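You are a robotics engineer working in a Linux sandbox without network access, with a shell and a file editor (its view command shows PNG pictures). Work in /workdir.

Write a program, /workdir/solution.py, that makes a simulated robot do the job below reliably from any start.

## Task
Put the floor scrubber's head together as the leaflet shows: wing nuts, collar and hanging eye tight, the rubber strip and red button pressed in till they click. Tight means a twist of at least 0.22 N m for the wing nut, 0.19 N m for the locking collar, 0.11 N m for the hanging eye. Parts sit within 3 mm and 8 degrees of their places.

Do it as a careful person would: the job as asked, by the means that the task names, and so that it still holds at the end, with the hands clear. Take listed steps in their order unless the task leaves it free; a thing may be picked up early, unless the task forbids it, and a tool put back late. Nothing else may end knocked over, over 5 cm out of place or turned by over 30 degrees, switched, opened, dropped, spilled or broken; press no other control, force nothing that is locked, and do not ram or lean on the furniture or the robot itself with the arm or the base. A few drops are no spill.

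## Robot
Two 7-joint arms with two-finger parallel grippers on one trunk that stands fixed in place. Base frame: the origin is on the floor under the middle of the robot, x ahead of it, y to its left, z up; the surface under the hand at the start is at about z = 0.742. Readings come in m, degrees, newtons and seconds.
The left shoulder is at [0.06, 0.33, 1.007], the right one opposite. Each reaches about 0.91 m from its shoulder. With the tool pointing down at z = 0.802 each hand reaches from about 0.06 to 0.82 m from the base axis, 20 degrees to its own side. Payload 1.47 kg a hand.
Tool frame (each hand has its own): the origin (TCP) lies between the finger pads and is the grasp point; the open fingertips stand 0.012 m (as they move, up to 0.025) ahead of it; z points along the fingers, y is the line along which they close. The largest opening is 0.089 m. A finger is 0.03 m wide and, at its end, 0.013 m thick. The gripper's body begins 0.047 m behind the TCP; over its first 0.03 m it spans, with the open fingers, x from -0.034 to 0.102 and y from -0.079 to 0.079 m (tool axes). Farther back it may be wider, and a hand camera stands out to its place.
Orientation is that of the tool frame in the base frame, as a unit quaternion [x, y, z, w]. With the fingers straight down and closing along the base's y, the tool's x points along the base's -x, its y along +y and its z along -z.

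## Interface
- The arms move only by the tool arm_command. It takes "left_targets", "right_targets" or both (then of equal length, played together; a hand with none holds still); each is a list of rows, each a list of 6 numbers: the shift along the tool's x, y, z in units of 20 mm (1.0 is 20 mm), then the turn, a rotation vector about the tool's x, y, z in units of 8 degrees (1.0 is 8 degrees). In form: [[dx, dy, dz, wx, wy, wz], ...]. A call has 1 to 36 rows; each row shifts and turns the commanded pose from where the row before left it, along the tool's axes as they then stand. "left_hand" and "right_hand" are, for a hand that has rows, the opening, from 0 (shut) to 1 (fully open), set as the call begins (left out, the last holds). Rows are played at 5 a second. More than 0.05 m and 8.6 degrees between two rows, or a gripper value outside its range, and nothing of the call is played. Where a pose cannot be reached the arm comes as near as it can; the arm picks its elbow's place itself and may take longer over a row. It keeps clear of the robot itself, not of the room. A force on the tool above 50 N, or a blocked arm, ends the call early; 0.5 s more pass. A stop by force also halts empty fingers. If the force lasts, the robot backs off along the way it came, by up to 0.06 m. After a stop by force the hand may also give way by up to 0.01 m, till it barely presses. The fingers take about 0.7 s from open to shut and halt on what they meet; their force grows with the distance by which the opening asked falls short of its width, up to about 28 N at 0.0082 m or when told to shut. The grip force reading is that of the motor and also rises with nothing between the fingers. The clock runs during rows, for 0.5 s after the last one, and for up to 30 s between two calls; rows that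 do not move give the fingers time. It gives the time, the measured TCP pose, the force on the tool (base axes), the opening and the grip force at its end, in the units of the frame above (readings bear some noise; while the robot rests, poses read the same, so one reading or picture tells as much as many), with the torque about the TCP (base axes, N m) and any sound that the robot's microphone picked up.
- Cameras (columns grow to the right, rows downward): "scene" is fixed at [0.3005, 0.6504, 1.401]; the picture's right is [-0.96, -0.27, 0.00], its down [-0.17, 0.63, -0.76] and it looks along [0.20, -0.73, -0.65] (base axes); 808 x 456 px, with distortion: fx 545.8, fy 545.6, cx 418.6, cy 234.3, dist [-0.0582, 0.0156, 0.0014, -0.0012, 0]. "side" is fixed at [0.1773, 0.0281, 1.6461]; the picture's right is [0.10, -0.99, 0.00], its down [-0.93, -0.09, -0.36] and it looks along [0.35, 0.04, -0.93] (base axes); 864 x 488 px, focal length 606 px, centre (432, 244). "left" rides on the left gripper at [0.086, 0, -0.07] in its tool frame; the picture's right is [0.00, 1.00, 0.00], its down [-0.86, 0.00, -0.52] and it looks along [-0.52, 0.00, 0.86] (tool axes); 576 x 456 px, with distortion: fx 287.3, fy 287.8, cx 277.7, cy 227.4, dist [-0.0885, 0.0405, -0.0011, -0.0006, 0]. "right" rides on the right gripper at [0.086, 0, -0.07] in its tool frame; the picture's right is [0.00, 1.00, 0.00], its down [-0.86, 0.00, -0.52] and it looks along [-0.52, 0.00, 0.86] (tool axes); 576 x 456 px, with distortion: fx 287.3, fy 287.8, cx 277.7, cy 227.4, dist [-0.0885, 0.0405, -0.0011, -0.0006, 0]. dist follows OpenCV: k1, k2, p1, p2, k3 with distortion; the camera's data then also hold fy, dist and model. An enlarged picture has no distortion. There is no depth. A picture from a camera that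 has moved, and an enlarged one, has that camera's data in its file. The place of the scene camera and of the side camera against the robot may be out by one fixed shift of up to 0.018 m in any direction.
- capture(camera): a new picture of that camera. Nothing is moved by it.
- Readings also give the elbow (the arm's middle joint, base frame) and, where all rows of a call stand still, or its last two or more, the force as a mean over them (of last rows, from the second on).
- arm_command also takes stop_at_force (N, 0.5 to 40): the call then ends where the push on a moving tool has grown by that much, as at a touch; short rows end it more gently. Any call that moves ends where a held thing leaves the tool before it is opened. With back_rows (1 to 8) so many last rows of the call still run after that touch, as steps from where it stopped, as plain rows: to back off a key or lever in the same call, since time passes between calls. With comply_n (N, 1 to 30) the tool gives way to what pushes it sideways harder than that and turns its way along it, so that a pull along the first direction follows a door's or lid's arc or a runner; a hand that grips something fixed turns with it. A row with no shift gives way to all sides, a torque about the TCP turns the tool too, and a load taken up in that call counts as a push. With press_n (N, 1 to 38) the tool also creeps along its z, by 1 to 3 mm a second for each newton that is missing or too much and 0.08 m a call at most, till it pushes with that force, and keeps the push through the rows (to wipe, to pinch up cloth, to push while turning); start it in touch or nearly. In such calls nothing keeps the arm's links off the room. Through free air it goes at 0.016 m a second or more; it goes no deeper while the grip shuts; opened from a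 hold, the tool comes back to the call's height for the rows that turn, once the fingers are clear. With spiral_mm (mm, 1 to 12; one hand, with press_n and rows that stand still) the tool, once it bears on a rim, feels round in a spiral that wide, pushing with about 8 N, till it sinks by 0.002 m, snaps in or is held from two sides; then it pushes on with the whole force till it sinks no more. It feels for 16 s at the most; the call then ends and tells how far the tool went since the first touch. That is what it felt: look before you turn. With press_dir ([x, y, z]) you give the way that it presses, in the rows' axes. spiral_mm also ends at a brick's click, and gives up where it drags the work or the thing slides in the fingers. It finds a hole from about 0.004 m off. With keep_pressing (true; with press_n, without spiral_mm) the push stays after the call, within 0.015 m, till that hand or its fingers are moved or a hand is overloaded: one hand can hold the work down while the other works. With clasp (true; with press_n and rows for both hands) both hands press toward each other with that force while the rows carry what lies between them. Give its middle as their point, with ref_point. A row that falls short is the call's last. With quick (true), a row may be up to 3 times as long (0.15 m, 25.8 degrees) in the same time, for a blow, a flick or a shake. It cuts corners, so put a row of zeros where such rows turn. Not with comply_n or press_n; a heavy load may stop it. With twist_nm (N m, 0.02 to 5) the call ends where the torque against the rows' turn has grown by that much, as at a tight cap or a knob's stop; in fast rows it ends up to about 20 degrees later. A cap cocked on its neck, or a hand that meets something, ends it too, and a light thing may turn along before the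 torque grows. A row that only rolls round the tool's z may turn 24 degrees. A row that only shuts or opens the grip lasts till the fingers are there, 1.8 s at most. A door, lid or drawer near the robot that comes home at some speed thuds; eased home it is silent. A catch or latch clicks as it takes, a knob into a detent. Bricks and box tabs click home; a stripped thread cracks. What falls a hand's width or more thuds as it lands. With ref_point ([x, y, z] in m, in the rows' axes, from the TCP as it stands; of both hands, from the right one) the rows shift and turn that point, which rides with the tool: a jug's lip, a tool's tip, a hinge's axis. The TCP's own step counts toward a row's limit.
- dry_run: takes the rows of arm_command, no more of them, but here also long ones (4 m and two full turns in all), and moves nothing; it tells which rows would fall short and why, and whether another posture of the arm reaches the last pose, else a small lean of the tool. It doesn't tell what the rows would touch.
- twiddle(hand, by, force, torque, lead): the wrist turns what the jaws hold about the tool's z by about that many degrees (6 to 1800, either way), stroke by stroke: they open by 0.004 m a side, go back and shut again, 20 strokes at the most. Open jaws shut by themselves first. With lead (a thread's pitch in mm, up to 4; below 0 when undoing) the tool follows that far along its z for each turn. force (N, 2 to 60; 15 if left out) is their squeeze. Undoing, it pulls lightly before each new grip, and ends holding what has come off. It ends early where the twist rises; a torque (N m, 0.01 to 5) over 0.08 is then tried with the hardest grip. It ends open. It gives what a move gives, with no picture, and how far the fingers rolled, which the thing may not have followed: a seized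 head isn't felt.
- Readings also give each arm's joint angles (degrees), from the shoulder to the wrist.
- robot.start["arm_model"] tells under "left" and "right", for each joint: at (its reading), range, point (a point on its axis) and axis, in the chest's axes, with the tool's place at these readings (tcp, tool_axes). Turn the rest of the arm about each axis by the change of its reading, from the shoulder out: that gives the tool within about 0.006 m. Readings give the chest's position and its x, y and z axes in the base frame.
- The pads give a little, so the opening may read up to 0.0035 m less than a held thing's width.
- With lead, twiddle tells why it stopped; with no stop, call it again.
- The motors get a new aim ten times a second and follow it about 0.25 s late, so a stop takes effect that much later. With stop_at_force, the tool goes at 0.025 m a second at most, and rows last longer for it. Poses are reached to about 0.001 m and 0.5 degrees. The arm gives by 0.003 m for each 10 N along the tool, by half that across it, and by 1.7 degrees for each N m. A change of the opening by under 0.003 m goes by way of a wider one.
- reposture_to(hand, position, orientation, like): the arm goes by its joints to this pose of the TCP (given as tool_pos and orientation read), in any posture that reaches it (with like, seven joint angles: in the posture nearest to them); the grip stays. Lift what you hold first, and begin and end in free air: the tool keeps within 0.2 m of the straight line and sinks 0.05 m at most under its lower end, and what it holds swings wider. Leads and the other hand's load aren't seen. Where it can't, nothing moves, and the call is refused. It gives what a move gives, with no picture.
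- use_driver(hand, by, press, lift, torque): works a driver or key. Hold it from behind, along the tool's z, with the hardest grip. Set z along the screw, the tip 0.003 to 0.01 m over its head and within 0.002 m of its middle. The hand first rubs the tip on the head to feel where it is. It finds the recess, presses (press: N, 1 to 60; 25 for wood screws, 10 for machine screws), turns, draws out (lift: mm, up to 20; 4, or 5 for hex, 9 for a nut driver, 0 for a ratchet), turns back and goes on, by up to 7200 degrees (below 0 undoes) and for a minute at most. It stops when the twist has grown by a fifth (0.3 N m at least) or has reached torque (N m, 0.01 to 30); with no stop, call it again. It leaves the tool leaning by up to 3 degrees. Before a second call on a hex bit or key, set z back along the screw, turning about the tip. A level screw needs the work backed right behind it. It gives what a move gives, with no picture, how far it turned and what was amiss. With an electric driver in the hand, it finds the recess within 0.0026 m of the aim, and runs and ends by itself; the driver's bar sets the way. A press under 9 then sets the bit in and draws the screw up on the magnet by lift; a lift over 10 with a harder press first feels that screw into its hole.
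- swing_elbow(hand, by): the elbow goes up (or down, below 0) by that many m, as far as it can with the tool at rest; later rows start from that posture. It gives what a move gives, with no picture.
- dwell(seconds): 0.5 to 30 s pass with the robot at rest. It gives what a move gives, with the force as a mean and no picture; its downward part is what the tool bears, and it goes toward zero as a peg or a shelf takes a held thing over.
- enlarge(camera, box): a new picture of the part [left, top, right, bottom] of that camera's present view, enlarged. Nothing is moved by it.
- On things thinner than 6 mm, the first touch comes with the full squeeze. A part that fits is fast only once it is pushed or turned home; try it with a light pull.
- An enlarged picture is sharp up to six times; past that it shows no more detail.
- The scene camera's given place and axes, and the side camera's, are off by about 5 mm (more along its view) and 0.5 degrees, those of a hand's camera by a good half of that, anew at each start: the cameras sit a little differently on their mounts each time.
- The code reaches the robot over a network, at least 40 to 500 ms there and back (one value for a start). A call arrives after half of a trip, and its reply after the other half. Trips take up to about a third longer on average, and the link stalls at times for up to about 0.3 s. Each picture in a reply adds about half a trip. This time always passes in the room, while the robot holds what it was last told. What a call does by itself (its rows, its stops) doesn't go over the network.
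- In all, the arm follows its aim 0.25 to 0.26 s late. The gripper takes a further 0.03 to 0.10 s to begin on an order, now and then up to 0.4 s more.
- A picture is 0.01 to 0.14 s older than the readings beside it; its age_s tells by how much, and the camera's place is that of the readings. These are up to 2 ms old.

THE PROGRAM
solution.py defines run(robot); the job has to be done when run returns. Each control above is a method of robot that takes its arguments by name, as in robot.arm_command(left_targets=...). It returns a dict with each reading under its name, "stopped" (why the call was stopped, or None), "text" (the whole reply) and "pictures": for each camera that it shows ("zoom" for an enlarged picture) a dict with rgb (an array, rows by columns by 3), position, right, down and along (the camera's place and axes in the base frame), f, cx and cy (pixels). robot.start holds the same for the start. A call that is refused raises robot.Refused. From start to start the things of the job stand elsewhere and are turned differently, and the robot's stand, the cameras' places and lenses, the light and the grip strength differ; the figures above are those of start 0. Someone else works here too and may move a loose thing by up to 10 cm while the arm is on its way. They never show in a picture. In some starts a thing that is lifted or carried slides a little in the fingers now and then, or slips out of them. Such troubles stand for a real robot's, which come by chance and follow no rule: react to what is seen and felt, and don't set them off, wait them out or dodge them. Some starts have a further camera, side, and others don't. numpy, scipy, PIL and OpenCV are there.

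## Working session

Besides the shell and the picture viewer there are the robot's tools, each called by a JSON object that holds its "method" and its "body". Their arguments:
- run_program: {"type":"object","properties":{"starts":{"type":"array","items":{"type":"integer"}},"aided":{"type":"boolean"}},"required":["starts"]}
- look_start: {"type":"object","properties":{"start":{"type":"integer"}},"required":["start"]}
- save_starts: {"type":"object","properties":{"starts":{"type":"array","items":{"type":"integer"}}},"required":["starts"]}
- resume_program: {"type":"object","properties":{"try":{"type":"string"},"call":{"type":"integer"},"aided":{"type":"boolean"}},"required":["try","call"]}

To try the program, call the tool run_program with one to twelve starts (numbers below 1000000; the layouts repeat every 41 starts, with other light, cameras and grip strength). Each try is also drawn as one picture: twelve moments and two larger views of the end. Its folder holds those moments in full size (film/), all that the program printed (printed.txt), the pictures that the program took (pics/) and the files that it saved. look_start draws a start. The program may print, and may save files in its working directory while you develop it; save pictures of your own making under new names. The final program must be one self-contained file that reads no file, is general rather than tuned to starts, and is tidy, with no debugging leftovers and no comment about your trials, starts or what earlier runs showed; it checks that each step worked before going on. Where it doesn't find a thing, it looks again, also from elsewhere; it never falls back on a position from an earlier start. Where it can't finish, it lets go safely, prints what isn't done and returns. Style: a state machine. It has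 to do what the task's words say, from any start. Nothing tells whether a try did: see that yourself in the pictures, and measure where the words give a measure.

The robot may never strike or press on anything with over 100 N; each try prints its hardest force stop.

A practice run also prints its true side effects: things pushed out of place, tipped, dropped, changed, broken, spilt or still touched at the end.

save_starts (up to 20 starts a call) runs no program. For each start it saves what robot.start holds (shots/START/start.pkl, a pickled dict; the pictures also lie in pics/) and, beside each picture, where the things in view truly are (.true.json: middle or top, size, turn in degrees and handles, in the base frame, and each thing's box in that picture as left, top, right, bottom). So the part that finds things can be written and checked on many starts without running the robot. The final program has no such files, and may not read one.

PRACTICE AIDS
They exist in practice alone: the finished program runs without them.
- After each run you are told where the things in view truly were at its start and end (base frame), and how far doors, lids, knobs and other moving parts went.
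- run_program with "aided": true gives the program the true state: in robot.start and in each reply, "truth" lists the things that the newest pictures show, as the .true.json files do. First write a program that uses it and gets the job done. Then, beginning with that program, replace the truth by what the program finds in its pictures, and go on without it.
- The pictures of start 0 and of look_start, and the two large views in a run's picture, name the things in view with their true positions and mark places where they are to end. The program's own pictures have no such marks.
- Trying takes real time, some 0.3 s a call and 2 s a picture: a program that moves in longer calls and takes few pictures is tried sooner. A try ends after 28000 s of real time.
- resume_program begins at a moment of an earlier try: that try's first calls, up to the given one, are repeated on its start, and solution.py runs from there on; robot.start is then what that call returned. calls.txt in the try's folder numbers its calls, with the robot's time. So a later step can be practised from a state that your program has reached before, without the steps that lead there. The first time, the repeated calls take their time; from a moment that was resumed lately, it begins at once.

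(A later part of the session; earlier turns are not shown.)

{"method": "run_program", "body": {"starts": [1,14], "aided": true}}

```text
start 1: the program ran to its end; ended at 658 s after 320 calls; force stops 0; side effects: none; picture: runs/026_start1/film.png
truly, at the start (base frame, m): scrubber block middle [0.641, 0.033, 0.78], turned -84.0 degrees; socket plate middle [0.562, 0.131, 0.766], turned -88.0 degrees; collet middle [0.706, 0.24, 0.755], turned 121.0 degrees; wing nut middle [0.699, 0.289, 0.754], turned -3.0 degrees; wing nut middle [0.708, -0.058, 0.754], turned -86.0 degrees; locking collar middle [0.554, -0.034, 0.755], turned -27.0 degrees; rubber strip middle [0.71, 0.09, 0.76], turned -90.0 degrees; colour button middle [0.513, 0.111, 0.753], turned 49.0 degrees; hanging eye middle [0.603, -0.194, 0.763], turned 11.0 degrees; rail post middle [0.465, -0.288, 0.827], turned -90.0 degrees; rail post middle [0.465, -0.348, 0.827], turned -90.0 degrees; short peg middle [0.375, -0.288, 0.782], turned -90.0 degrees; new washer middle [0.575, 0.33, 0.757], turned -90.0 degrees; short peg middle [0.31, -0.288, 0.782], turned -90.0 degrees; short peg middle [0.375, -0.345, 0.782], turned -90.0 degrees; cross handle middle [0.612, 0.465, 0.888], turned -90.0 degrees
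truly, at the end (base frame, m): scrubber block middle [0.622, 0.031, 0.78], turned -84.0 degrees; socket plate middle [0.615, 0.03, 0.818], turned -84.0 degrees; collet middle [0.706, 0.24, 0.755], turned 121.0 degrees; wing nut middle [0.609, 0.09, 0.811], turned -52.0 degrees; wing nut middle [0.708, -0.058, 0.754], turned -86.0 degrees; locking collar middle [0.554, -0.034, 0.755], turned -27.0 degrees; rubber strip middle [0.71, 0.09, 0.76], turned -90.0 degrees; colour button middle [0.513, 0.111, 0.753], turned 49.0 degrees; hanging eye middle [0.603, -0.194, 0.763], turned 11.0 degrees; cross handle middle [0.612, 0.465, 0.888], turned -90.0 degrees; chrome shroud middle [0.612, 0.465, 0.855], turned -90.0 degrees; brass headgear middle [0.612, 0.465, 0.863], turned -90.0 degrees; rail post middle [0.465, -0.348, 0.827], turned -90.0 degrees; tap stand middle [0.61, 0.465, 0.793], turned -90.0 degrees; new washer middle [0.575, 0.33, 0.757], turned -90.0 degrees; rail post middle [0.465, -0.288, 0.827], turned -90.0 degrees

wing nut, look: the right hand did not get there: it fell short
[608s real 746 c275] RECOVER wing nut
[610s real 747 c276] CHOOSE wing nut
[610s real 747 c276] LOOK wing nut
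      !! right arm_command  ['right hand out of reach, approached as far as the arm can: row 13 (row 13: joint 1 at its end (1 is at the shoulder); short by 0.002 m and 4.0 degrees)']
wing nut, look: the right hand did not get there: it fell short
[616s real 752 c279] RECOVER wing nut
      !! right arm_command  ['right hand out of reach, approached as far as the arm can: row 3 (row 3: joint 1 at its end (1 is at the shoulder); short by 0.013 m and 4.0 degrees)']
[618s real 753 c280] CHOOSE wing nut
[618s real 753 c280] LOOK wing nut
wing nut, look: the right hand did not get there: it fell short
[621s real 756 c281] RECOVER wing nut
[623s real 757 c282] CHOOSE wing nut
[623s real 757 c282] LOOK wing nut
wing nut, look: the right hand did not get there: it fell short
[625s real 758 c283] RECOVER wing nut
[627s real 759 c284] CHOOSE wing nut
[627s real 759 c284] LOOK wing nut
      !! right arm_command  ['right hand out of reach, approached as far as the arm can: row 11 (row 11: joint 1 at its end (1 is at the shoulder); short by 0.002 m and 7.0 degrees)']
wing nut, look: the right hand did not get there: it fell short
[633s real 765 c287] RECOVER wing nut
      !! right arm_command  ['right hand out of reach, approached as far as the arm can: row 2 (row 2: joint 1 at its end (1 is at the shoulder); short by 0.005 m and 3.0 degrees)']
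[634s real 766 c288] CHOOSE wing nut
[634s real 766 c288] LOOK wing nut
wing nut, look: the right hand did not get there: it fell short
[638s real 769 c289] RECOVER wing nut
[639s real 770 c290] CHOOSE wing nut
[639s real 770 c290] LOOK wing nut
wing nut, look: the right hand did not get there: it fell short
[642s real 772 c291] RECOVER wing nut
[643s real 773 c292] CHOOSE wing nut
[643s real 773 c292] LOOK wing nut
      !! right arm_command  ['right hand out of reach, approached as far as the arm can: row 13 (row 13: joint 1 at its end (1 is at the shoulder); short by 0.002 m and 4.0 degrees)']
wing nut, look: the right hand did not get there: it fell short
[650s real 779 c295] FINISH wing nut
      !! right arm_command  ['right hand out of reach, approached as far as the arm can: row 3 (row 3: joint 1 at its end (1 is at the shoulder); short by 0.011 m and 4.0 degrees)']
Not done: wing nut, collet, locking collar, hanging eye, red button, rubber strip

start 14: the program ran to its end; ended at 1236 s after 699 calls; force stops 0; side effects: none; picture: runs/026_start14/film.png
truly, at the start (base frame, m): scrubber block middle [0.599, 0.116, 0.78], turned -89.0 degrees; socket plate middle [0.496, 0.233, 0.766], turned -98.0 degrees; collet middle [0.522, 0.101, 0.755], turned -87.0 degrees; wing nut middle [0.528, 0.337, 0.75], turned -146.0 degrees; wing nut middle [0.463, 0.114, 0.754], turned 100.0 degrees; locking collar middle [0.518, 0.029, 0.755], turned -133.0 degrees; rubber strip middle [0.66, 0.19, 0.76], turned -90.0 degrees; colour button middle [0.534, -0.074, 0.753], turned -96.0 degrees; hanging eye middle [0.602, -0.058, 0.763], turned 145.0 degrees; rail post middle [0.415, -0.188, 0.827], turned -90.0 degrees; rail post middle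 [0.415, -0.248, 0.827], turned -90.0 degrees; short peg middle [0.325, -0.188, 0.782], turned -90.0 degrees; short peg middle [0.325, -0.245, 0.782], turned -90.0 degrees; short peg middle [0.26, -0.188, 0.782], turned -90.0 degrees; short peg middle [0.26, -0.245, 0.782], turned -90.0 degrees; cross handle middle [0.562, 0.565, 0.888], turned -90.0 degrees
truly, at the end (base frame, m): scrubber block middle [0.6, 0.114, 0.78], turned -89.0 degrees; socket plate middle [0.593, 0.114, 0.818], turned 90.0 degrees; collet middle [0.593, 0.114, 0.838], turned -71.0 degrees; wing nut middle [0.593, 0.174, 0.811], turned 138.0 degrees; wing nut middle [0.594, 0.054, 0.811], turned 121.0 degrees; locking collar middle [0.593, 0.114, 0.842], turned 83.0 degrees; rubber strip middle [0.621, 0.114, 0.802], turned 91.0 degrees; colour button middle [0.594, -0.004, 0.797], turned 139.0 degrees; hanging eye middle [0.592, 0.232, 0.805], turned -180.0 degrees; cross handle middle [0.562, 0.565, 0.888], turned -90.0 degrees; chrome shroud middle [0.562, 0.565, 0.855], turned -90.0 degrees; rail post middle [0.415, -0.248, 0.827], turned -90.0 degrees; cloth rail middle [0.48, -0.45, 0.759], turned -90.0 degrees; drainer frame middle [0.325, -0.45, 0.76], turned -90.0 degrees; new washer middle [0.525, 0.43, 0.757], turned -90.0 degrees; rail post middle [0.415, -0.188, 0.827], turned -90.0 degrees
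BLOCK #93 q0.64 moved [0.24 0.09] 0.07
      hand #94 q0.53 d[-1.16 -0.    1.03] r[-0.36  1.42  0.  ] err[ 0.14  3.6  -4.23] tt6
      feel 2 TOUCH off [-0.08  0.07  4.07] F [-0.6 -1.1  1. ] held [ 0.03 -0.01 -3.94] yaw -0.0 tilt 0.2
[1118s real 1651 c619] CHECK red button
      BLOCK #95 q0.58 moved [-0.11  0.19] -0.21
      BLOCK #96 q0.62 moved [ 0.6  -0.08] 0.11
      seated #97 q0.26 [-1.72 -0.85 -2.58] yaw 180.0 tilt 0.8 err[-0.03 -1.06  1.47] tt31
[1126s real 1660 c627] PRESS red button
      !! left arm_command stopped in row 17 (left hand): the force on the tool changed by as much as was asked; the commanded pose now lies on the row's line, as far along as t ['heard: snap']
      feel 10 TOUCH off [-0.53 -0.06  5.94] F [0.1 0.  0.6] 
[1141s real 1672 c631] CHECK red button
      BLOCK #98 q0.63 moved [-0.14  0.13] -0.08
      BLOCK #99 q0.66 moved [ 0.21 -0.18] 0.05
      seated #100 q0.66 [-0.2  -0.13 -8.62] yaw 180.0 tilt 1.2 err[-0.29  0.36 -0.58] tt0
[1149s real 1684 c639] CHOOSE red button
[1149s real 1684 c639] LOOK rubber strip
      part #101 q0.38 [660.54 190.37 743.75] yaw 90.4 tilt 1.1 err[ 0.24  0.36 -0.25] tt0
[1160s real 1701 c647] PLAN rubber strip
[1160s real 1706 c647] PICK rubber strip
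      left cost 7.7 w6.0 point in tool [-5.    0.   22.17] lean 0 picklean 1 spin 100 (180, 0) side 1
      feel 3 free off [-0.03 -0.85 -0.71] F [-0.3  0.3  0.4] 
      feel 2.5 free off [0.27 1.05 0.39] F [-0.2 -0.1  0.1] 
      grip w 6.2 ff 21.1
      hand #102 q0.47 d[-0.22 -0.09 -0.16] r[ 0.39 -0.06 -0.4 ] err[ 0.16 -0.01  0.51] tt1
[1184s real 1726 c658] CARRY rubber strip
      BLOCK #103 q0.66 moved [0.03 0.82] -0.05
      hand #104 q0.41 d[ 0.03 -0.02 -0.21] r[ 0.59  0.13 -0.03] err[-0.08 -0.02 -0.8 ] tt1
[1194s real 1745 c665] INSERT_STRIP rubber strip
      feel 2 TOUCH off [-0.14 -0.98  3.09] F [-0.5 -0.7 -0.1] held [ 2.18 -1.21  9.77] yaw -0.0 tilt 11.5
      !! left arm_command  ['heard: snap']
      feel 7 free off [ 0.86 -0.05  1.73] F [-1.   0.3  2.7] held [-2.5  -0.54 -9.71] yaw 0.2 tilt 0.1
      hand #105 q0.34 d[-1.01 -0.08  1.17] r[ 0.2  17.34  0.35] err[  0.25  -2.64 -11.27] tt0
[1218s real 1780 c676] CHECK rubber strip
      BLOCK #106 q0.35 moved [2.53 0.71] -0.03
      BLOCK #107 q0.43 moved [ 0.22 -0.46] 0.05
      seated #108 q0.44 [ -0.14   1.08 -10.05] yaw -179.9 tilt 2.2 err[ 0.27  0.09 -0.06] tt0
[1228s real 1793 c684] CHOOSE rubber strip
[1228s real 1793 c684] FINISH rubber strip
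The scrubber head is put together.
```

```bash
cd /workdir; ls; wc -l src/*.py; cat devrun.py; cat solution.py; ls runs | tail -5
```

```text
__pycache__
cal0.py
dev.py
devrun.py
exp.py
layouts.py
lib.py
lv.py
mont.py
pics
rect.py
runs
shapefit.py
shots
show.py
solution.py
src
src_v0
start0
t.py
t2.py
tab.py
tdiag.py
tplan.py
tsort.py
tsurvey.py
v
   90 src/p10_geometry.py
  200 src/p20_shapes.py
  199 src/p30_vision.py
  136 src/p35_search.py
  247 src/p40_arm.py
  168 src/p50_parts.py
  119 src/p55_sight.py
  217 src/p60_plan.py
  492 src/p70_job.py
 1868 total
"""development wrapper: logs states, fits and forces"""
import sys,os,time,traceback
import dev
from dev import *
LOG=[]; NS=vars(dev)
def pack(v): return dict(raw=cv2.imencode('.jpg',v.rgb,[1,93])[1],f=v.f,centre=v.centre,tool=(v.tool.p,v.tool.R),mount=(v.mount.p,v.mount.R),wood=v.wood,blind=[(p.p,p.R) for _,p in v.blind])
SH={id(NS[n]):n for n in('BLOCK','PLATE','NUT','COLLET','COLLAR','EYE','BUTTON','STRIP','BOARD')}
CUR={}
def note(tag,shape,pose,views,others,guess=None,**k):
    LOG.append(dict(tag=tag,t=CUR['job'].arms[0].readings['t'],shape=SH[id(shape)],pose=(pose.p,pose.R),guess=guess and (guess.p,guess.R),views=[pack(v) for v in views if v.size[0]<700],others=[(SH[id(s)],p.p,p.R) for s,p in others],**k))
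    return len(LOG)-1
def rel(a,b):
    d=a.inv@b; return f"d{d.p*1000} r{Rotation.from_matrix(d.R).as_rotvec(degrees=True)}"
def terr(name,pose,shape):
    T=[t for t in CUR['job'].arms[0].readings.get('truth',[]) if t['name']==name.replace('red','colour')]
    if not T: return ''
    t=min(T,key=lambda t:np.linalg.norm(pose(shape.centre)-t['centre'])); return f"err{(pose(shape.centre)-t['centre'])*1000} tt{t['tilt']}"
def hook(name,after):
    f=NS[name]
    if hasattr(f,'hooked'): return
    def g(*a,**k):
        r=f(*a,**k); after(r,*a,**k); return r
    g.hooked=1; NS[name]=g
def P(*a): print('     ',*a,flush=True)
hook('find_part',lambda r,kind,guess,views,others:P('part #%d'%note('part',kind.shape,r[1],views,others,guess),'q%.2f'%r[0],pstr(r[1]),terr(kind.name,r[1],kind.shape)))
hook('find_level',lambda r,kind,guess,views,reach,deg,others=():P(SH[id(kind.shape)],'#%d'%note('level',kind.shape,r[1],views,others,guess),'q%.2f'%r[0],'moved',(guess.inv@r[1]).p[:2]*1000,'%.2f'%heading((guess.inv@r[1]).R[:,0])))
hook('find_in_hand',lambda r,kind,pose,pinched,views,others:P('hand #%d'%note('hand',kind.shape,r,views,others,pose,pinched=(pinched.p,pinched.R)),'q%.2f'%agreement(kind.shape,r,views,others),rel(pinched,r@pose.inv@pinched),terr(kind.name,r,kind.shape)))
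hook('find_seated',lambda r,world,part,views:P('seated #%d'%note('seated',part.shape,world.block@r[1],views,world.solids(part)),'q%.2f'%r[0],pstr(part.seat.inv@r[1]),terr(part.name,world.block@r[1],part.shape)))
hook('calibrate',lambda r,shape,guesses,views:P('mount',rel(NOM,r[1]),[round(agreement(shape,r[0],[v]),2) for v in views],note('cal',shape,r[0],views,[])))
hook('sort_out',lambda r,world,*a:[P(p.name,pstr(p.lying),terr(p.name,p.lying,p.shape)) if p.lying else P(p.name,'NOT FOUND') for p in world.parts if not p.seated])
_feel,_twist,_grip,_call,_follow=Arm.feel,Arm.twist,Arm.grip,Arm.call,Arm.can_follow
def feel(s,goal,force,step=MM):
    r=_feel(s,goal,force,step); j=CUR['job']
    P('feel',force,'TOUCH' if r else 'free','off',(s.pose.p-goal.p)*1000,'F',s.read('ft_force'),('held '+pstr(j.held_pose(s))) if s.load and j.way.goal.side is not None else ''); return r
def twist(s,n):
    r=_twist(s,n)
    if n>1: P('twist %.3f spin %.0f w %.1f'%(r,s.spin(s.pose),s.width*1000),'F',s.read('ft_force'))
    return r
def call(s,control,**k):
    r=_call(s,control,**k); CUR['calls']+=1
    x=[l for l in r['text'].split('\n') if 'heard' in l or 'reach' in l]
    if x or (r.get('stopped') and 'as much as' not in r['stopped']): P('!!',s.side,control,(r.get('stopped') or '')[:150],[l[:200] for l in x])
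    return r
def follow(s,*g):
    r=_follow(s,*g)
    if not r: P('dry run failed')
    return r
def grip(s,o):
    r=_grip(s,o)
    if o==0 and CUR['state']!='screw': P('grip w %.1f'%(r*1000),'ff',s.read('finger_force'))
    elif o==0: CUR['ws'].append(round(r*1000,1))
    return r
Arm.feel,Arm.twist,Arm.call,Arm.can_follow,Arm.grip=feel,twist,call,follow,grip
def wrap_state(name):
    f=getattr(Job,name)
    def g(self):
        CUR['state']=name; CUR['ws']=[]
        print(f"[{self.arms[0].readings['t']:.0f}s real {time.time()-CUR['t0']:.0f} c{CUR['calls']}] {name.upper()} {self.part.name}",flush=True)
        if name=='pick':
            w=self.way; g_=w.grasp; T=picking_frame(w.arm,self.part.lying,g_,w.start)
            P(w.arm.side,'cost %.1f'%w.cost,'w%.1f'%(g_.width*1000),'point in tool',g_.tool.inv(g_.point)*1000,'lean %.0f'%(angle(g_.tool.axis,-Z)*np.sign(g_.tool.R[2,0])),'picklean %.0f spin %.0f'%(angle(T.axis,-Z),w.arm.spin(T)),w.start,'side',w.goal.side)
        try: return f(self)
        finally:
            if CUR['ws']: P('widths',CUR['ws'])
    setattr(Job,name,g)
for s in State: wrap_state(s.value)
def devrun(robot,only=None,setup=None):
    LOG.clear(); j=Job(robot); CUR.update(job=j,t0=time.time(),calls=0)
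    if only is not None:
        for i,p in enumerate(j.world.parts): p.done=i not in only
    if setup: setup(j)
    try: j.run()
    except Exception: traceback.print_exc(file=sys.stdout)
    pickle.dump(LOG,open('log.pkl','wb'))
import sys; sys.path.insert(0,'/workdir')
from devrun import devrun
def run(robot): devrun(robot)
025_start21
025_start27
025_start4
026_start1
026_start14
```

```bash
cd /workdir; cat src/p10_geometry.py src/p40_arm.py
```

```text
import copy
import functools
import heapq
import itertools
from collections import namedtuple
from enum import Enum

import cv2
import numpy as np
from numpy.lib.stride_tricks import sliding_window_view
from scipy.optimize import least_squares
from scipy.spatial.transform import Rotation

MM = 1e-3
X, Y, Z = np.eye(3)


# ---------------------------------------------------------------- geometry

def unit(v):
    v = np.asarray(v, float)
    return v / (np.linalg.norm(v, axis=-1, keepdims=True) + 1e-12)


def turn(axis, degrees):
    return cv2.Rodrigues(unit(axis) * np.radians(degrees))[0]


def heading(v):
    return float(np.degrees(np.arctan2(v[1], v[0])))


def angle(a, b):
    return float(np.degrees(np.arccos(np.clip(unit(a) @ unit(b), -1, 1))))


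def wrap(degrees, period=360.0):
    return (degrees + period / 2) % period - period / 2


def swing(a, b):
    """The shortest rotation that takes the unit vector a to the unit vector b."""
    K = np.outer(b, a) - np.outer(a, b)
    return np.eye(3) + K + K @ K / max(1 + a @ b, 1e-9)


class Pose:
    """A rigid frame: `a @ b` chains two frames, `a(points)` maps points out of the frame."""

    def __init__(self, p=(0, 0, 0), R=None):
        self.p = np.array(p, float)
        self.R = np.eye(3) if R is None else np.array(R, float)

    def __matmul__(self, other):
        return Pose(self(other.p), self.R @ other.R)

    def __call__(self, points):
        return np.asarray(points, float) @ self.R.T + self.p

    @property
    def inv(self):
        return Pose(-self.R.T @ self.p, self.R.T)

    @property
    def axis(self):
        return self.R[:, 2]

    def shifted(self, v):
        return Pose(self.p + v, self.R)

    def turned(self, R, about=None):
        about = self.p if about is None else about
        return Pose(about + R @ (self.p - about), R @ self.R)

    def spun(self, degrees):
        """Turned about its own z axis."""
        return Pose(self.p, self.R @ turn(Z, degrees))

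    def nudged(self, step):
        """Shifted by step[:3] and turned by the rotation vector step[3:], both in the outer axes."""
        return Pose(self.p + step[:3], Rotation.from_rotvec(step[3:]).as_matrix() @ self.R)

    def gap(self, other):
        """Distance in m and angle in degrees to another frame."""
        return (float(np.linalg.norm(other.p - self.p)),
                float(np.degrees(Rotation.from_matrix(self.R.T @ other.R).magnitude())))

    def towards(self, other, share):
        spin = Rotation.from_matrix(other.R @ self.R.T).as_rotvec()
        return self.nudged(share * np.r_[other.p - self.p, spin])


# ---------------------------------------------------------------- arms

FULL_OPENING, LOOKING_OPENING = 0.089, 0.05
DOWNWARD = np.diag([-1.0, 1.0, -1.0])
STILL = [0.0] * 6
WRIST_BACK, WRIST_ASIDE, ARM_LENGTH = 0.247, 0.076, 0.638
SPIN_LIMIT, LEAN_LIMIT = 148, 58

Load = namedtuple('Load', 'shape pose width')


class Setback(Exception):
    """Something did not go as planned; `lost` tells that things may no longer be where they were seen."""

    def __init__(self, reason, lost=False):
        super().__init__(reason)
        self.lost = lost


def rows_between(start, goal, step, twist=8.0):
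    """Rows of arm_command that lead straight from one frame to another."""
    distance, degrees = start.gap(goal)
    count = max(1, int(np.ceil(max(distance / step, degrees / twist) - 1e-6)))
    spin = Rotation.from_matrix(start.R.T @ goal.R).as_rotvec(degrees=True) / count / 8
    return [np.r_[start.towards(goal, i / count).R.T @ (goal.p - start.p) / count / 0.02, spin].tolist()
            for i in range(count)]


class Arm:
    """One arm with its gripper and hand camera.

    Its `spin` is the tool's turn about its own axis, 0 with the camera on the side away from the shoulder.
    The last joint cannot pass a spin of 180 degrees.
    """

    def __init__(self, robot, side, readings):
        self.robot, self.side, self.readings = robot, side, readings
        self.sign = 1 if side == 'left' else -1
        chest = Pose(readings['chest position'], np.transpose(readings['chest axes']))
        self.shoulder = chest(readings['arm_model'][side]['point'][0])
        self.aim = self.pose
        self.lens = readings['pictures'][side]
        axes = np.transpose([self.lens['right'], self.lens['down'], self.lens['along']])
        self.mount = self.pose.inv @ Pose(self.lens['position'], Rotation.from_matrix(axes).as_matrix())
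        self.wood = np.array([0.14, 0.19])
        self.load = None
        self.clicked = self.squeezing = False

    def read(self, name):
        return np.array(self.readings[f'{self.side}_{name}'], float)

    @property
    def pose(self):
        return Pose(self.read('tool_pos'), Rotation.from_quat(self.read('orientation')).as_matrix())

    @property
    def width(self):
        return float(self.read('gripper_width'))

    # ---- what the arm can reach

    def outward(self, point):
        return unit((point - self.shoulder) * [1, 1, 0])

    def leaning(self, point, degrees):
        """The tool's axis when it leans outward, which lengthens the reach."""
        return unit(self.outward(point) * np.tan(np.radians(degrees)) - Z)

    def frame(self, point, spin, axis=-Z):
        return Pose(point, swing(-Z, axis) @ turn(Z, heading(point - self.shoulder) + spin + 180) @ DOWNWARD)

    def spin(self, tool):
        return wrap(heading(swing(tool.axis, -Z) @ tool.R[:, 0]) - heading(tool.p - self.shoulder))

    def wrist(self, tool):
        """The way from the shoulder to the wrist."""
        return tool.p - WRIST_BACK * tool.axis - WRIST_ASIDE * swing(-Z, tool.axis) @ self.outward(tool.p) - self.shoulder

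    def strain(self, tool, lift=0.0, slack=0.0):
        """How awkward the frame is for the arm, also when lifted; infinite if it is out of reach."""
        if -tool.axis[2] < np.cos(np.radians(LEAN_LIMIT + slack * 1500)):
            return np.inf
        wrist, spin = self.wrist(tool), abs(self.spin(tool))
        stretch = max(np.linalg.norm(wrist), np.linalg.norm(wrist + lift * Z))
        if stretch > ARM_LENGTH + slack or spin > SPIN_LIMIT + slack * 1500:
            return np.inf
        return 3 * (1 + tool.axis[2]) + max(0, spin - 100) / 25 + max(0, stretch - 0.6) * 60

    def drawn_in(self, tool):
        """The frame, shifted towards the shoulder until the arm is long enough for it."""
        while np.linalg.norm(self.wrist(tool)) > ARM_LENGTH:
            tool = tool.shifted(-0.005 * self.outward(tool.p))
        return tool

    def route(self, *goals):
        """Frames that lead through the goals without winding the last joint up."""
        start, frames = self.aim, []
        joint = self.sign * self.read('joint angles')[6]
        first = joint + wrap(self.spin(start) - joint)
        for goal in goals:
            last = self.spin(goal)
            count = int(max(abs(last - first), angle(start.axis, goal.axis)) // 45) + 1
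            frames += [self.frame(start.p + (goal.p - start.p) * s, first + (last - first) * s,
                                  unit(start.axis + (goal.axis - start.axis) * s))
                       for s in np.arange(1, count) / count] + [goal]
            start, first = goal, last
        return frames

    def can_follow(self, *goals):
        frames = self.route(*goals)
        rows = [row for a, b in zip((self.aim, *frames), frames) for row in rows_between(a, b, 1.0, 90)]
        return 'fall short' not in self.robot.dry_run(**{f'{self.side}_targets': rows})['text']

    # ---- moving

    def call(self, control, **arguments):
        reply = getattr(self.robot, control)(**arguments)
        self.readings.update(reply)
        sounds = ''.join(line for line in reply['text'].split('\n') if 'heard' in line)
        self.clicked |= 'snap' in sounds or 'click' in sounds
        return reply

    def play(self, rows, opening=None, **options):
        """Plays rows, in as many calls as it takes; gives the reason why they were stopped, or None."""
        if opening is not None:
            options[f'{self.side}_hand'] = float(np.clip(opening / FULL_OPENING, 0, 1))
            self.squeezing = opening == 0
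        for first in range(0, len(rows), 36):
            stopped = self.call('arm_command', **{f'{self.side}_targets': rows[first:first + 36]}, **options)['stopped']
            if stopped:
                return stopped
        return None

    def move(self, *goals, step=0.035, twist=8.0, rest=1, opening=None, **options):
        """Goes straight through the given frames of the tool, by at most `step` m and `twist` degrees a row."""
        rows = [row for a, b in zip((self.aim, *goals), goals) for row in rows_between(a, b, step, twist)]
        stopped = self.play(rows + [STILL] * rest, opening, **options)
        self.aim = self.pose if stopped or options else goals[-1].towards(self.pose, 0.3)
        return stopped

    def go(self, *goals, **options):
        """Moves through free air."""
        stopped = self.move(*goals, **options)
        self.mind_load()
        distance, degrees = self.pose.gap(goals[-1])
        if stopped or distance > 5 * MM or degrees > 4:
            raise Setback(f'the {self.side} hand did not get there: {stopped or "it fell short"}', lost=bool(stopped))

    def feel(self, goal, force, step=1 * MM):
        """Goes slowly until it touches something; tells whether it did."""
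        stopped = self.move(goal, step=step, stop_at_force=force)
        self.mind_load()
        return bool(stopped)

    def mind_load(self):
        if self.load and self.width < 1.5 * MM:
            self.load = None
            raise Setback('the part slipped out of the fingers', lost=True)
        if self.load and abs(self.width - self.load.width) > 4 * MM:
            self.load = self.load._replace(width=self.width)
            raise Setback('the part turned between the fingers', lost=True)

    def grip(self, opening):
        self.play([STILL], opening)
        return self.width

    def roll(self, degrees, pitch, rate, **options):
        """Rolls about the tool's axis, advancing by `pitch` for each full turn."""
        count = max(1, int(np.ceil(abs(degrees) / rate)))
        row = [0, 0, pitch * degrees / 360 / count / 0.02, 0, 0, degrees / count / 8]
        stopped = self.play([row] * count + [STILL], **options)
        self.aim = self.pose
        return stopped

    def turn_back(self, lift, goal, opening):
        """Opens, rises to one frame, rolls half a turn back and comes down to the other."""
        rows = (rows_between(self.aim, lift, 0.01) + [STILL] + [[0, 0, 0, 0, 0, -22.5 / 8]] * 8
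                + rows_between(lift.spun(-180), goal, 0.01) + [STILL])
        stopped = self.play(rows, opening)
        self.aim = self.pose if stopped else goal.towards(self.pose, 0.3)
        if stopped or self.pose.gap(goal)[0] > 4 * MM:
            raise Setback('the hand could not turn back')

    def twist(self, readings):
        """The mean torque with which the work resists a clockwise turn."""
        moments = [self.read('moment')]
        for _ in range(readings - 1):
            self.play([STILL])
            moments.append(self.read('moment'))
        return float(np.mean(moments, axis=0)[2])

    def dots(self, opening=None):
        """Points all over the hand and its load, in the tool's frame."""
        hand = hand_dots(round(self.width if opening is None or self.load else opening, 3))
        return np.r_[hand, self.load.pose(self.load.shape.dots)] if self.load else hand

    # ---- looking

    def enlarge(self, ray, share):
        """That share of the hand camera's picture, around a direction given as x / z and y / z."""
        size = np.array(self.lens['rgb'].shape[1::-1])
        half = size / 2 * np.clip(share, 1 / 6, 1)
        bend = 1 + self.lens['dist'][0] * min(ray @ ray, 2) + self.lens['dist'][1] * min(ray @ ray, 2) ** 2
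        middle = np.clip(ray * bend * self.lens['f'] + [self.lens['cx'], self.lens['cy']], half, size - half)
        box = np.r_[middle - half, middle + half].round(2).tolist()
        return self.call('enlarge', camera=self.side, box=box)['pictures']['zoom']

    def view(self, picture):
        view = View(picture, self.pose, self.mount, self.wood)
        view.blind = [(FINGER, view.tool @ finger) for finger in fingers(self.width)]
        return view

    def look(self, point, size):
        """An enlarged view that shows `size` m around a point."""
        q = (self.pose @ self.mount).inv(point)
        depth = max(q[2], 0.03)
        return self.view(self.enlarge(q[:2] / depth, size * self.lens['f'] / depth / len(self.lens['rgb'])))

    def look_over(self, shape, pose, margin):
        """As many enlarged views along a shape as show all of it well."""
        count = int(shape.radius / 0.05) + 1
        return [self.look(pose(shape.centre + shape.radius * ((2 * k + 1) / count - 1) * X), 2 * shape.radius / count + margin)
                for k in range(count)]

    def scan(self, points, zoom):
        """One view of all the points, pieced together from enlarged pictures and evened out in brightness."""
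        q = (self.pose @ self.mount).inv(points)
        rays = q[:, :2] / np.maximum(q[:, 2:], 0.03)
        rays = rays[np.all((rays > [-0.98, -0.8]) & (rays < [1.04, 0.35]), axis=1)]
        tile = 0.97 * np.array(self.lens['rgb'].shape[1::-1]) / self.lens['f'] / zoom
        counts = np.maximum(np.round(np.ptp(rays, axis=0) / tile + 0.3), 1)
        low = np.maximum((rays.min(0) + rays.max(0) - counts * tile) / 2, [-1.0, -0.82])
        places = np.floor((rays - low) / tile)
        f = zoom * self.lens['f']
        whole = np.zeros((*np.round(counts * tile * f).astype(int)[::-1], 3), np.float32)
        for place in np.unique(places[np.all((places >= 0) & (places < counts), axis=1)], axis=0):
            part = self.enlarge(low + (place + 0.5) * tile, 1 / zoom)
            k = f / part['f']
            onto = np.c_[k * np.eye(2), -k * (np.array([part['cx'], part['cy']]) - 0.5) - low * f - 0.5]
            piece, cover = (cv2.warpAffine(image.astype(np.float32), onto, whole.shape[1::-1])
                            for image in (part['rgb'], np.ones(part['rgb'].shape[:2])))
            shared = (cover > 0.999) & whole.any(2)
            gain = whole[shared].sum(0) / piece[shared].sum(0) if shared.sum() > 300 else 1
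            whole[cover > 0.999] = piece[cover > 0.999] * gain
        return self.view({'rgb': whole.clip(0, 255).astype(np.uint8), 'f': f, 'cx': -low[0] * f, 'cy': -low[1] * f})
```

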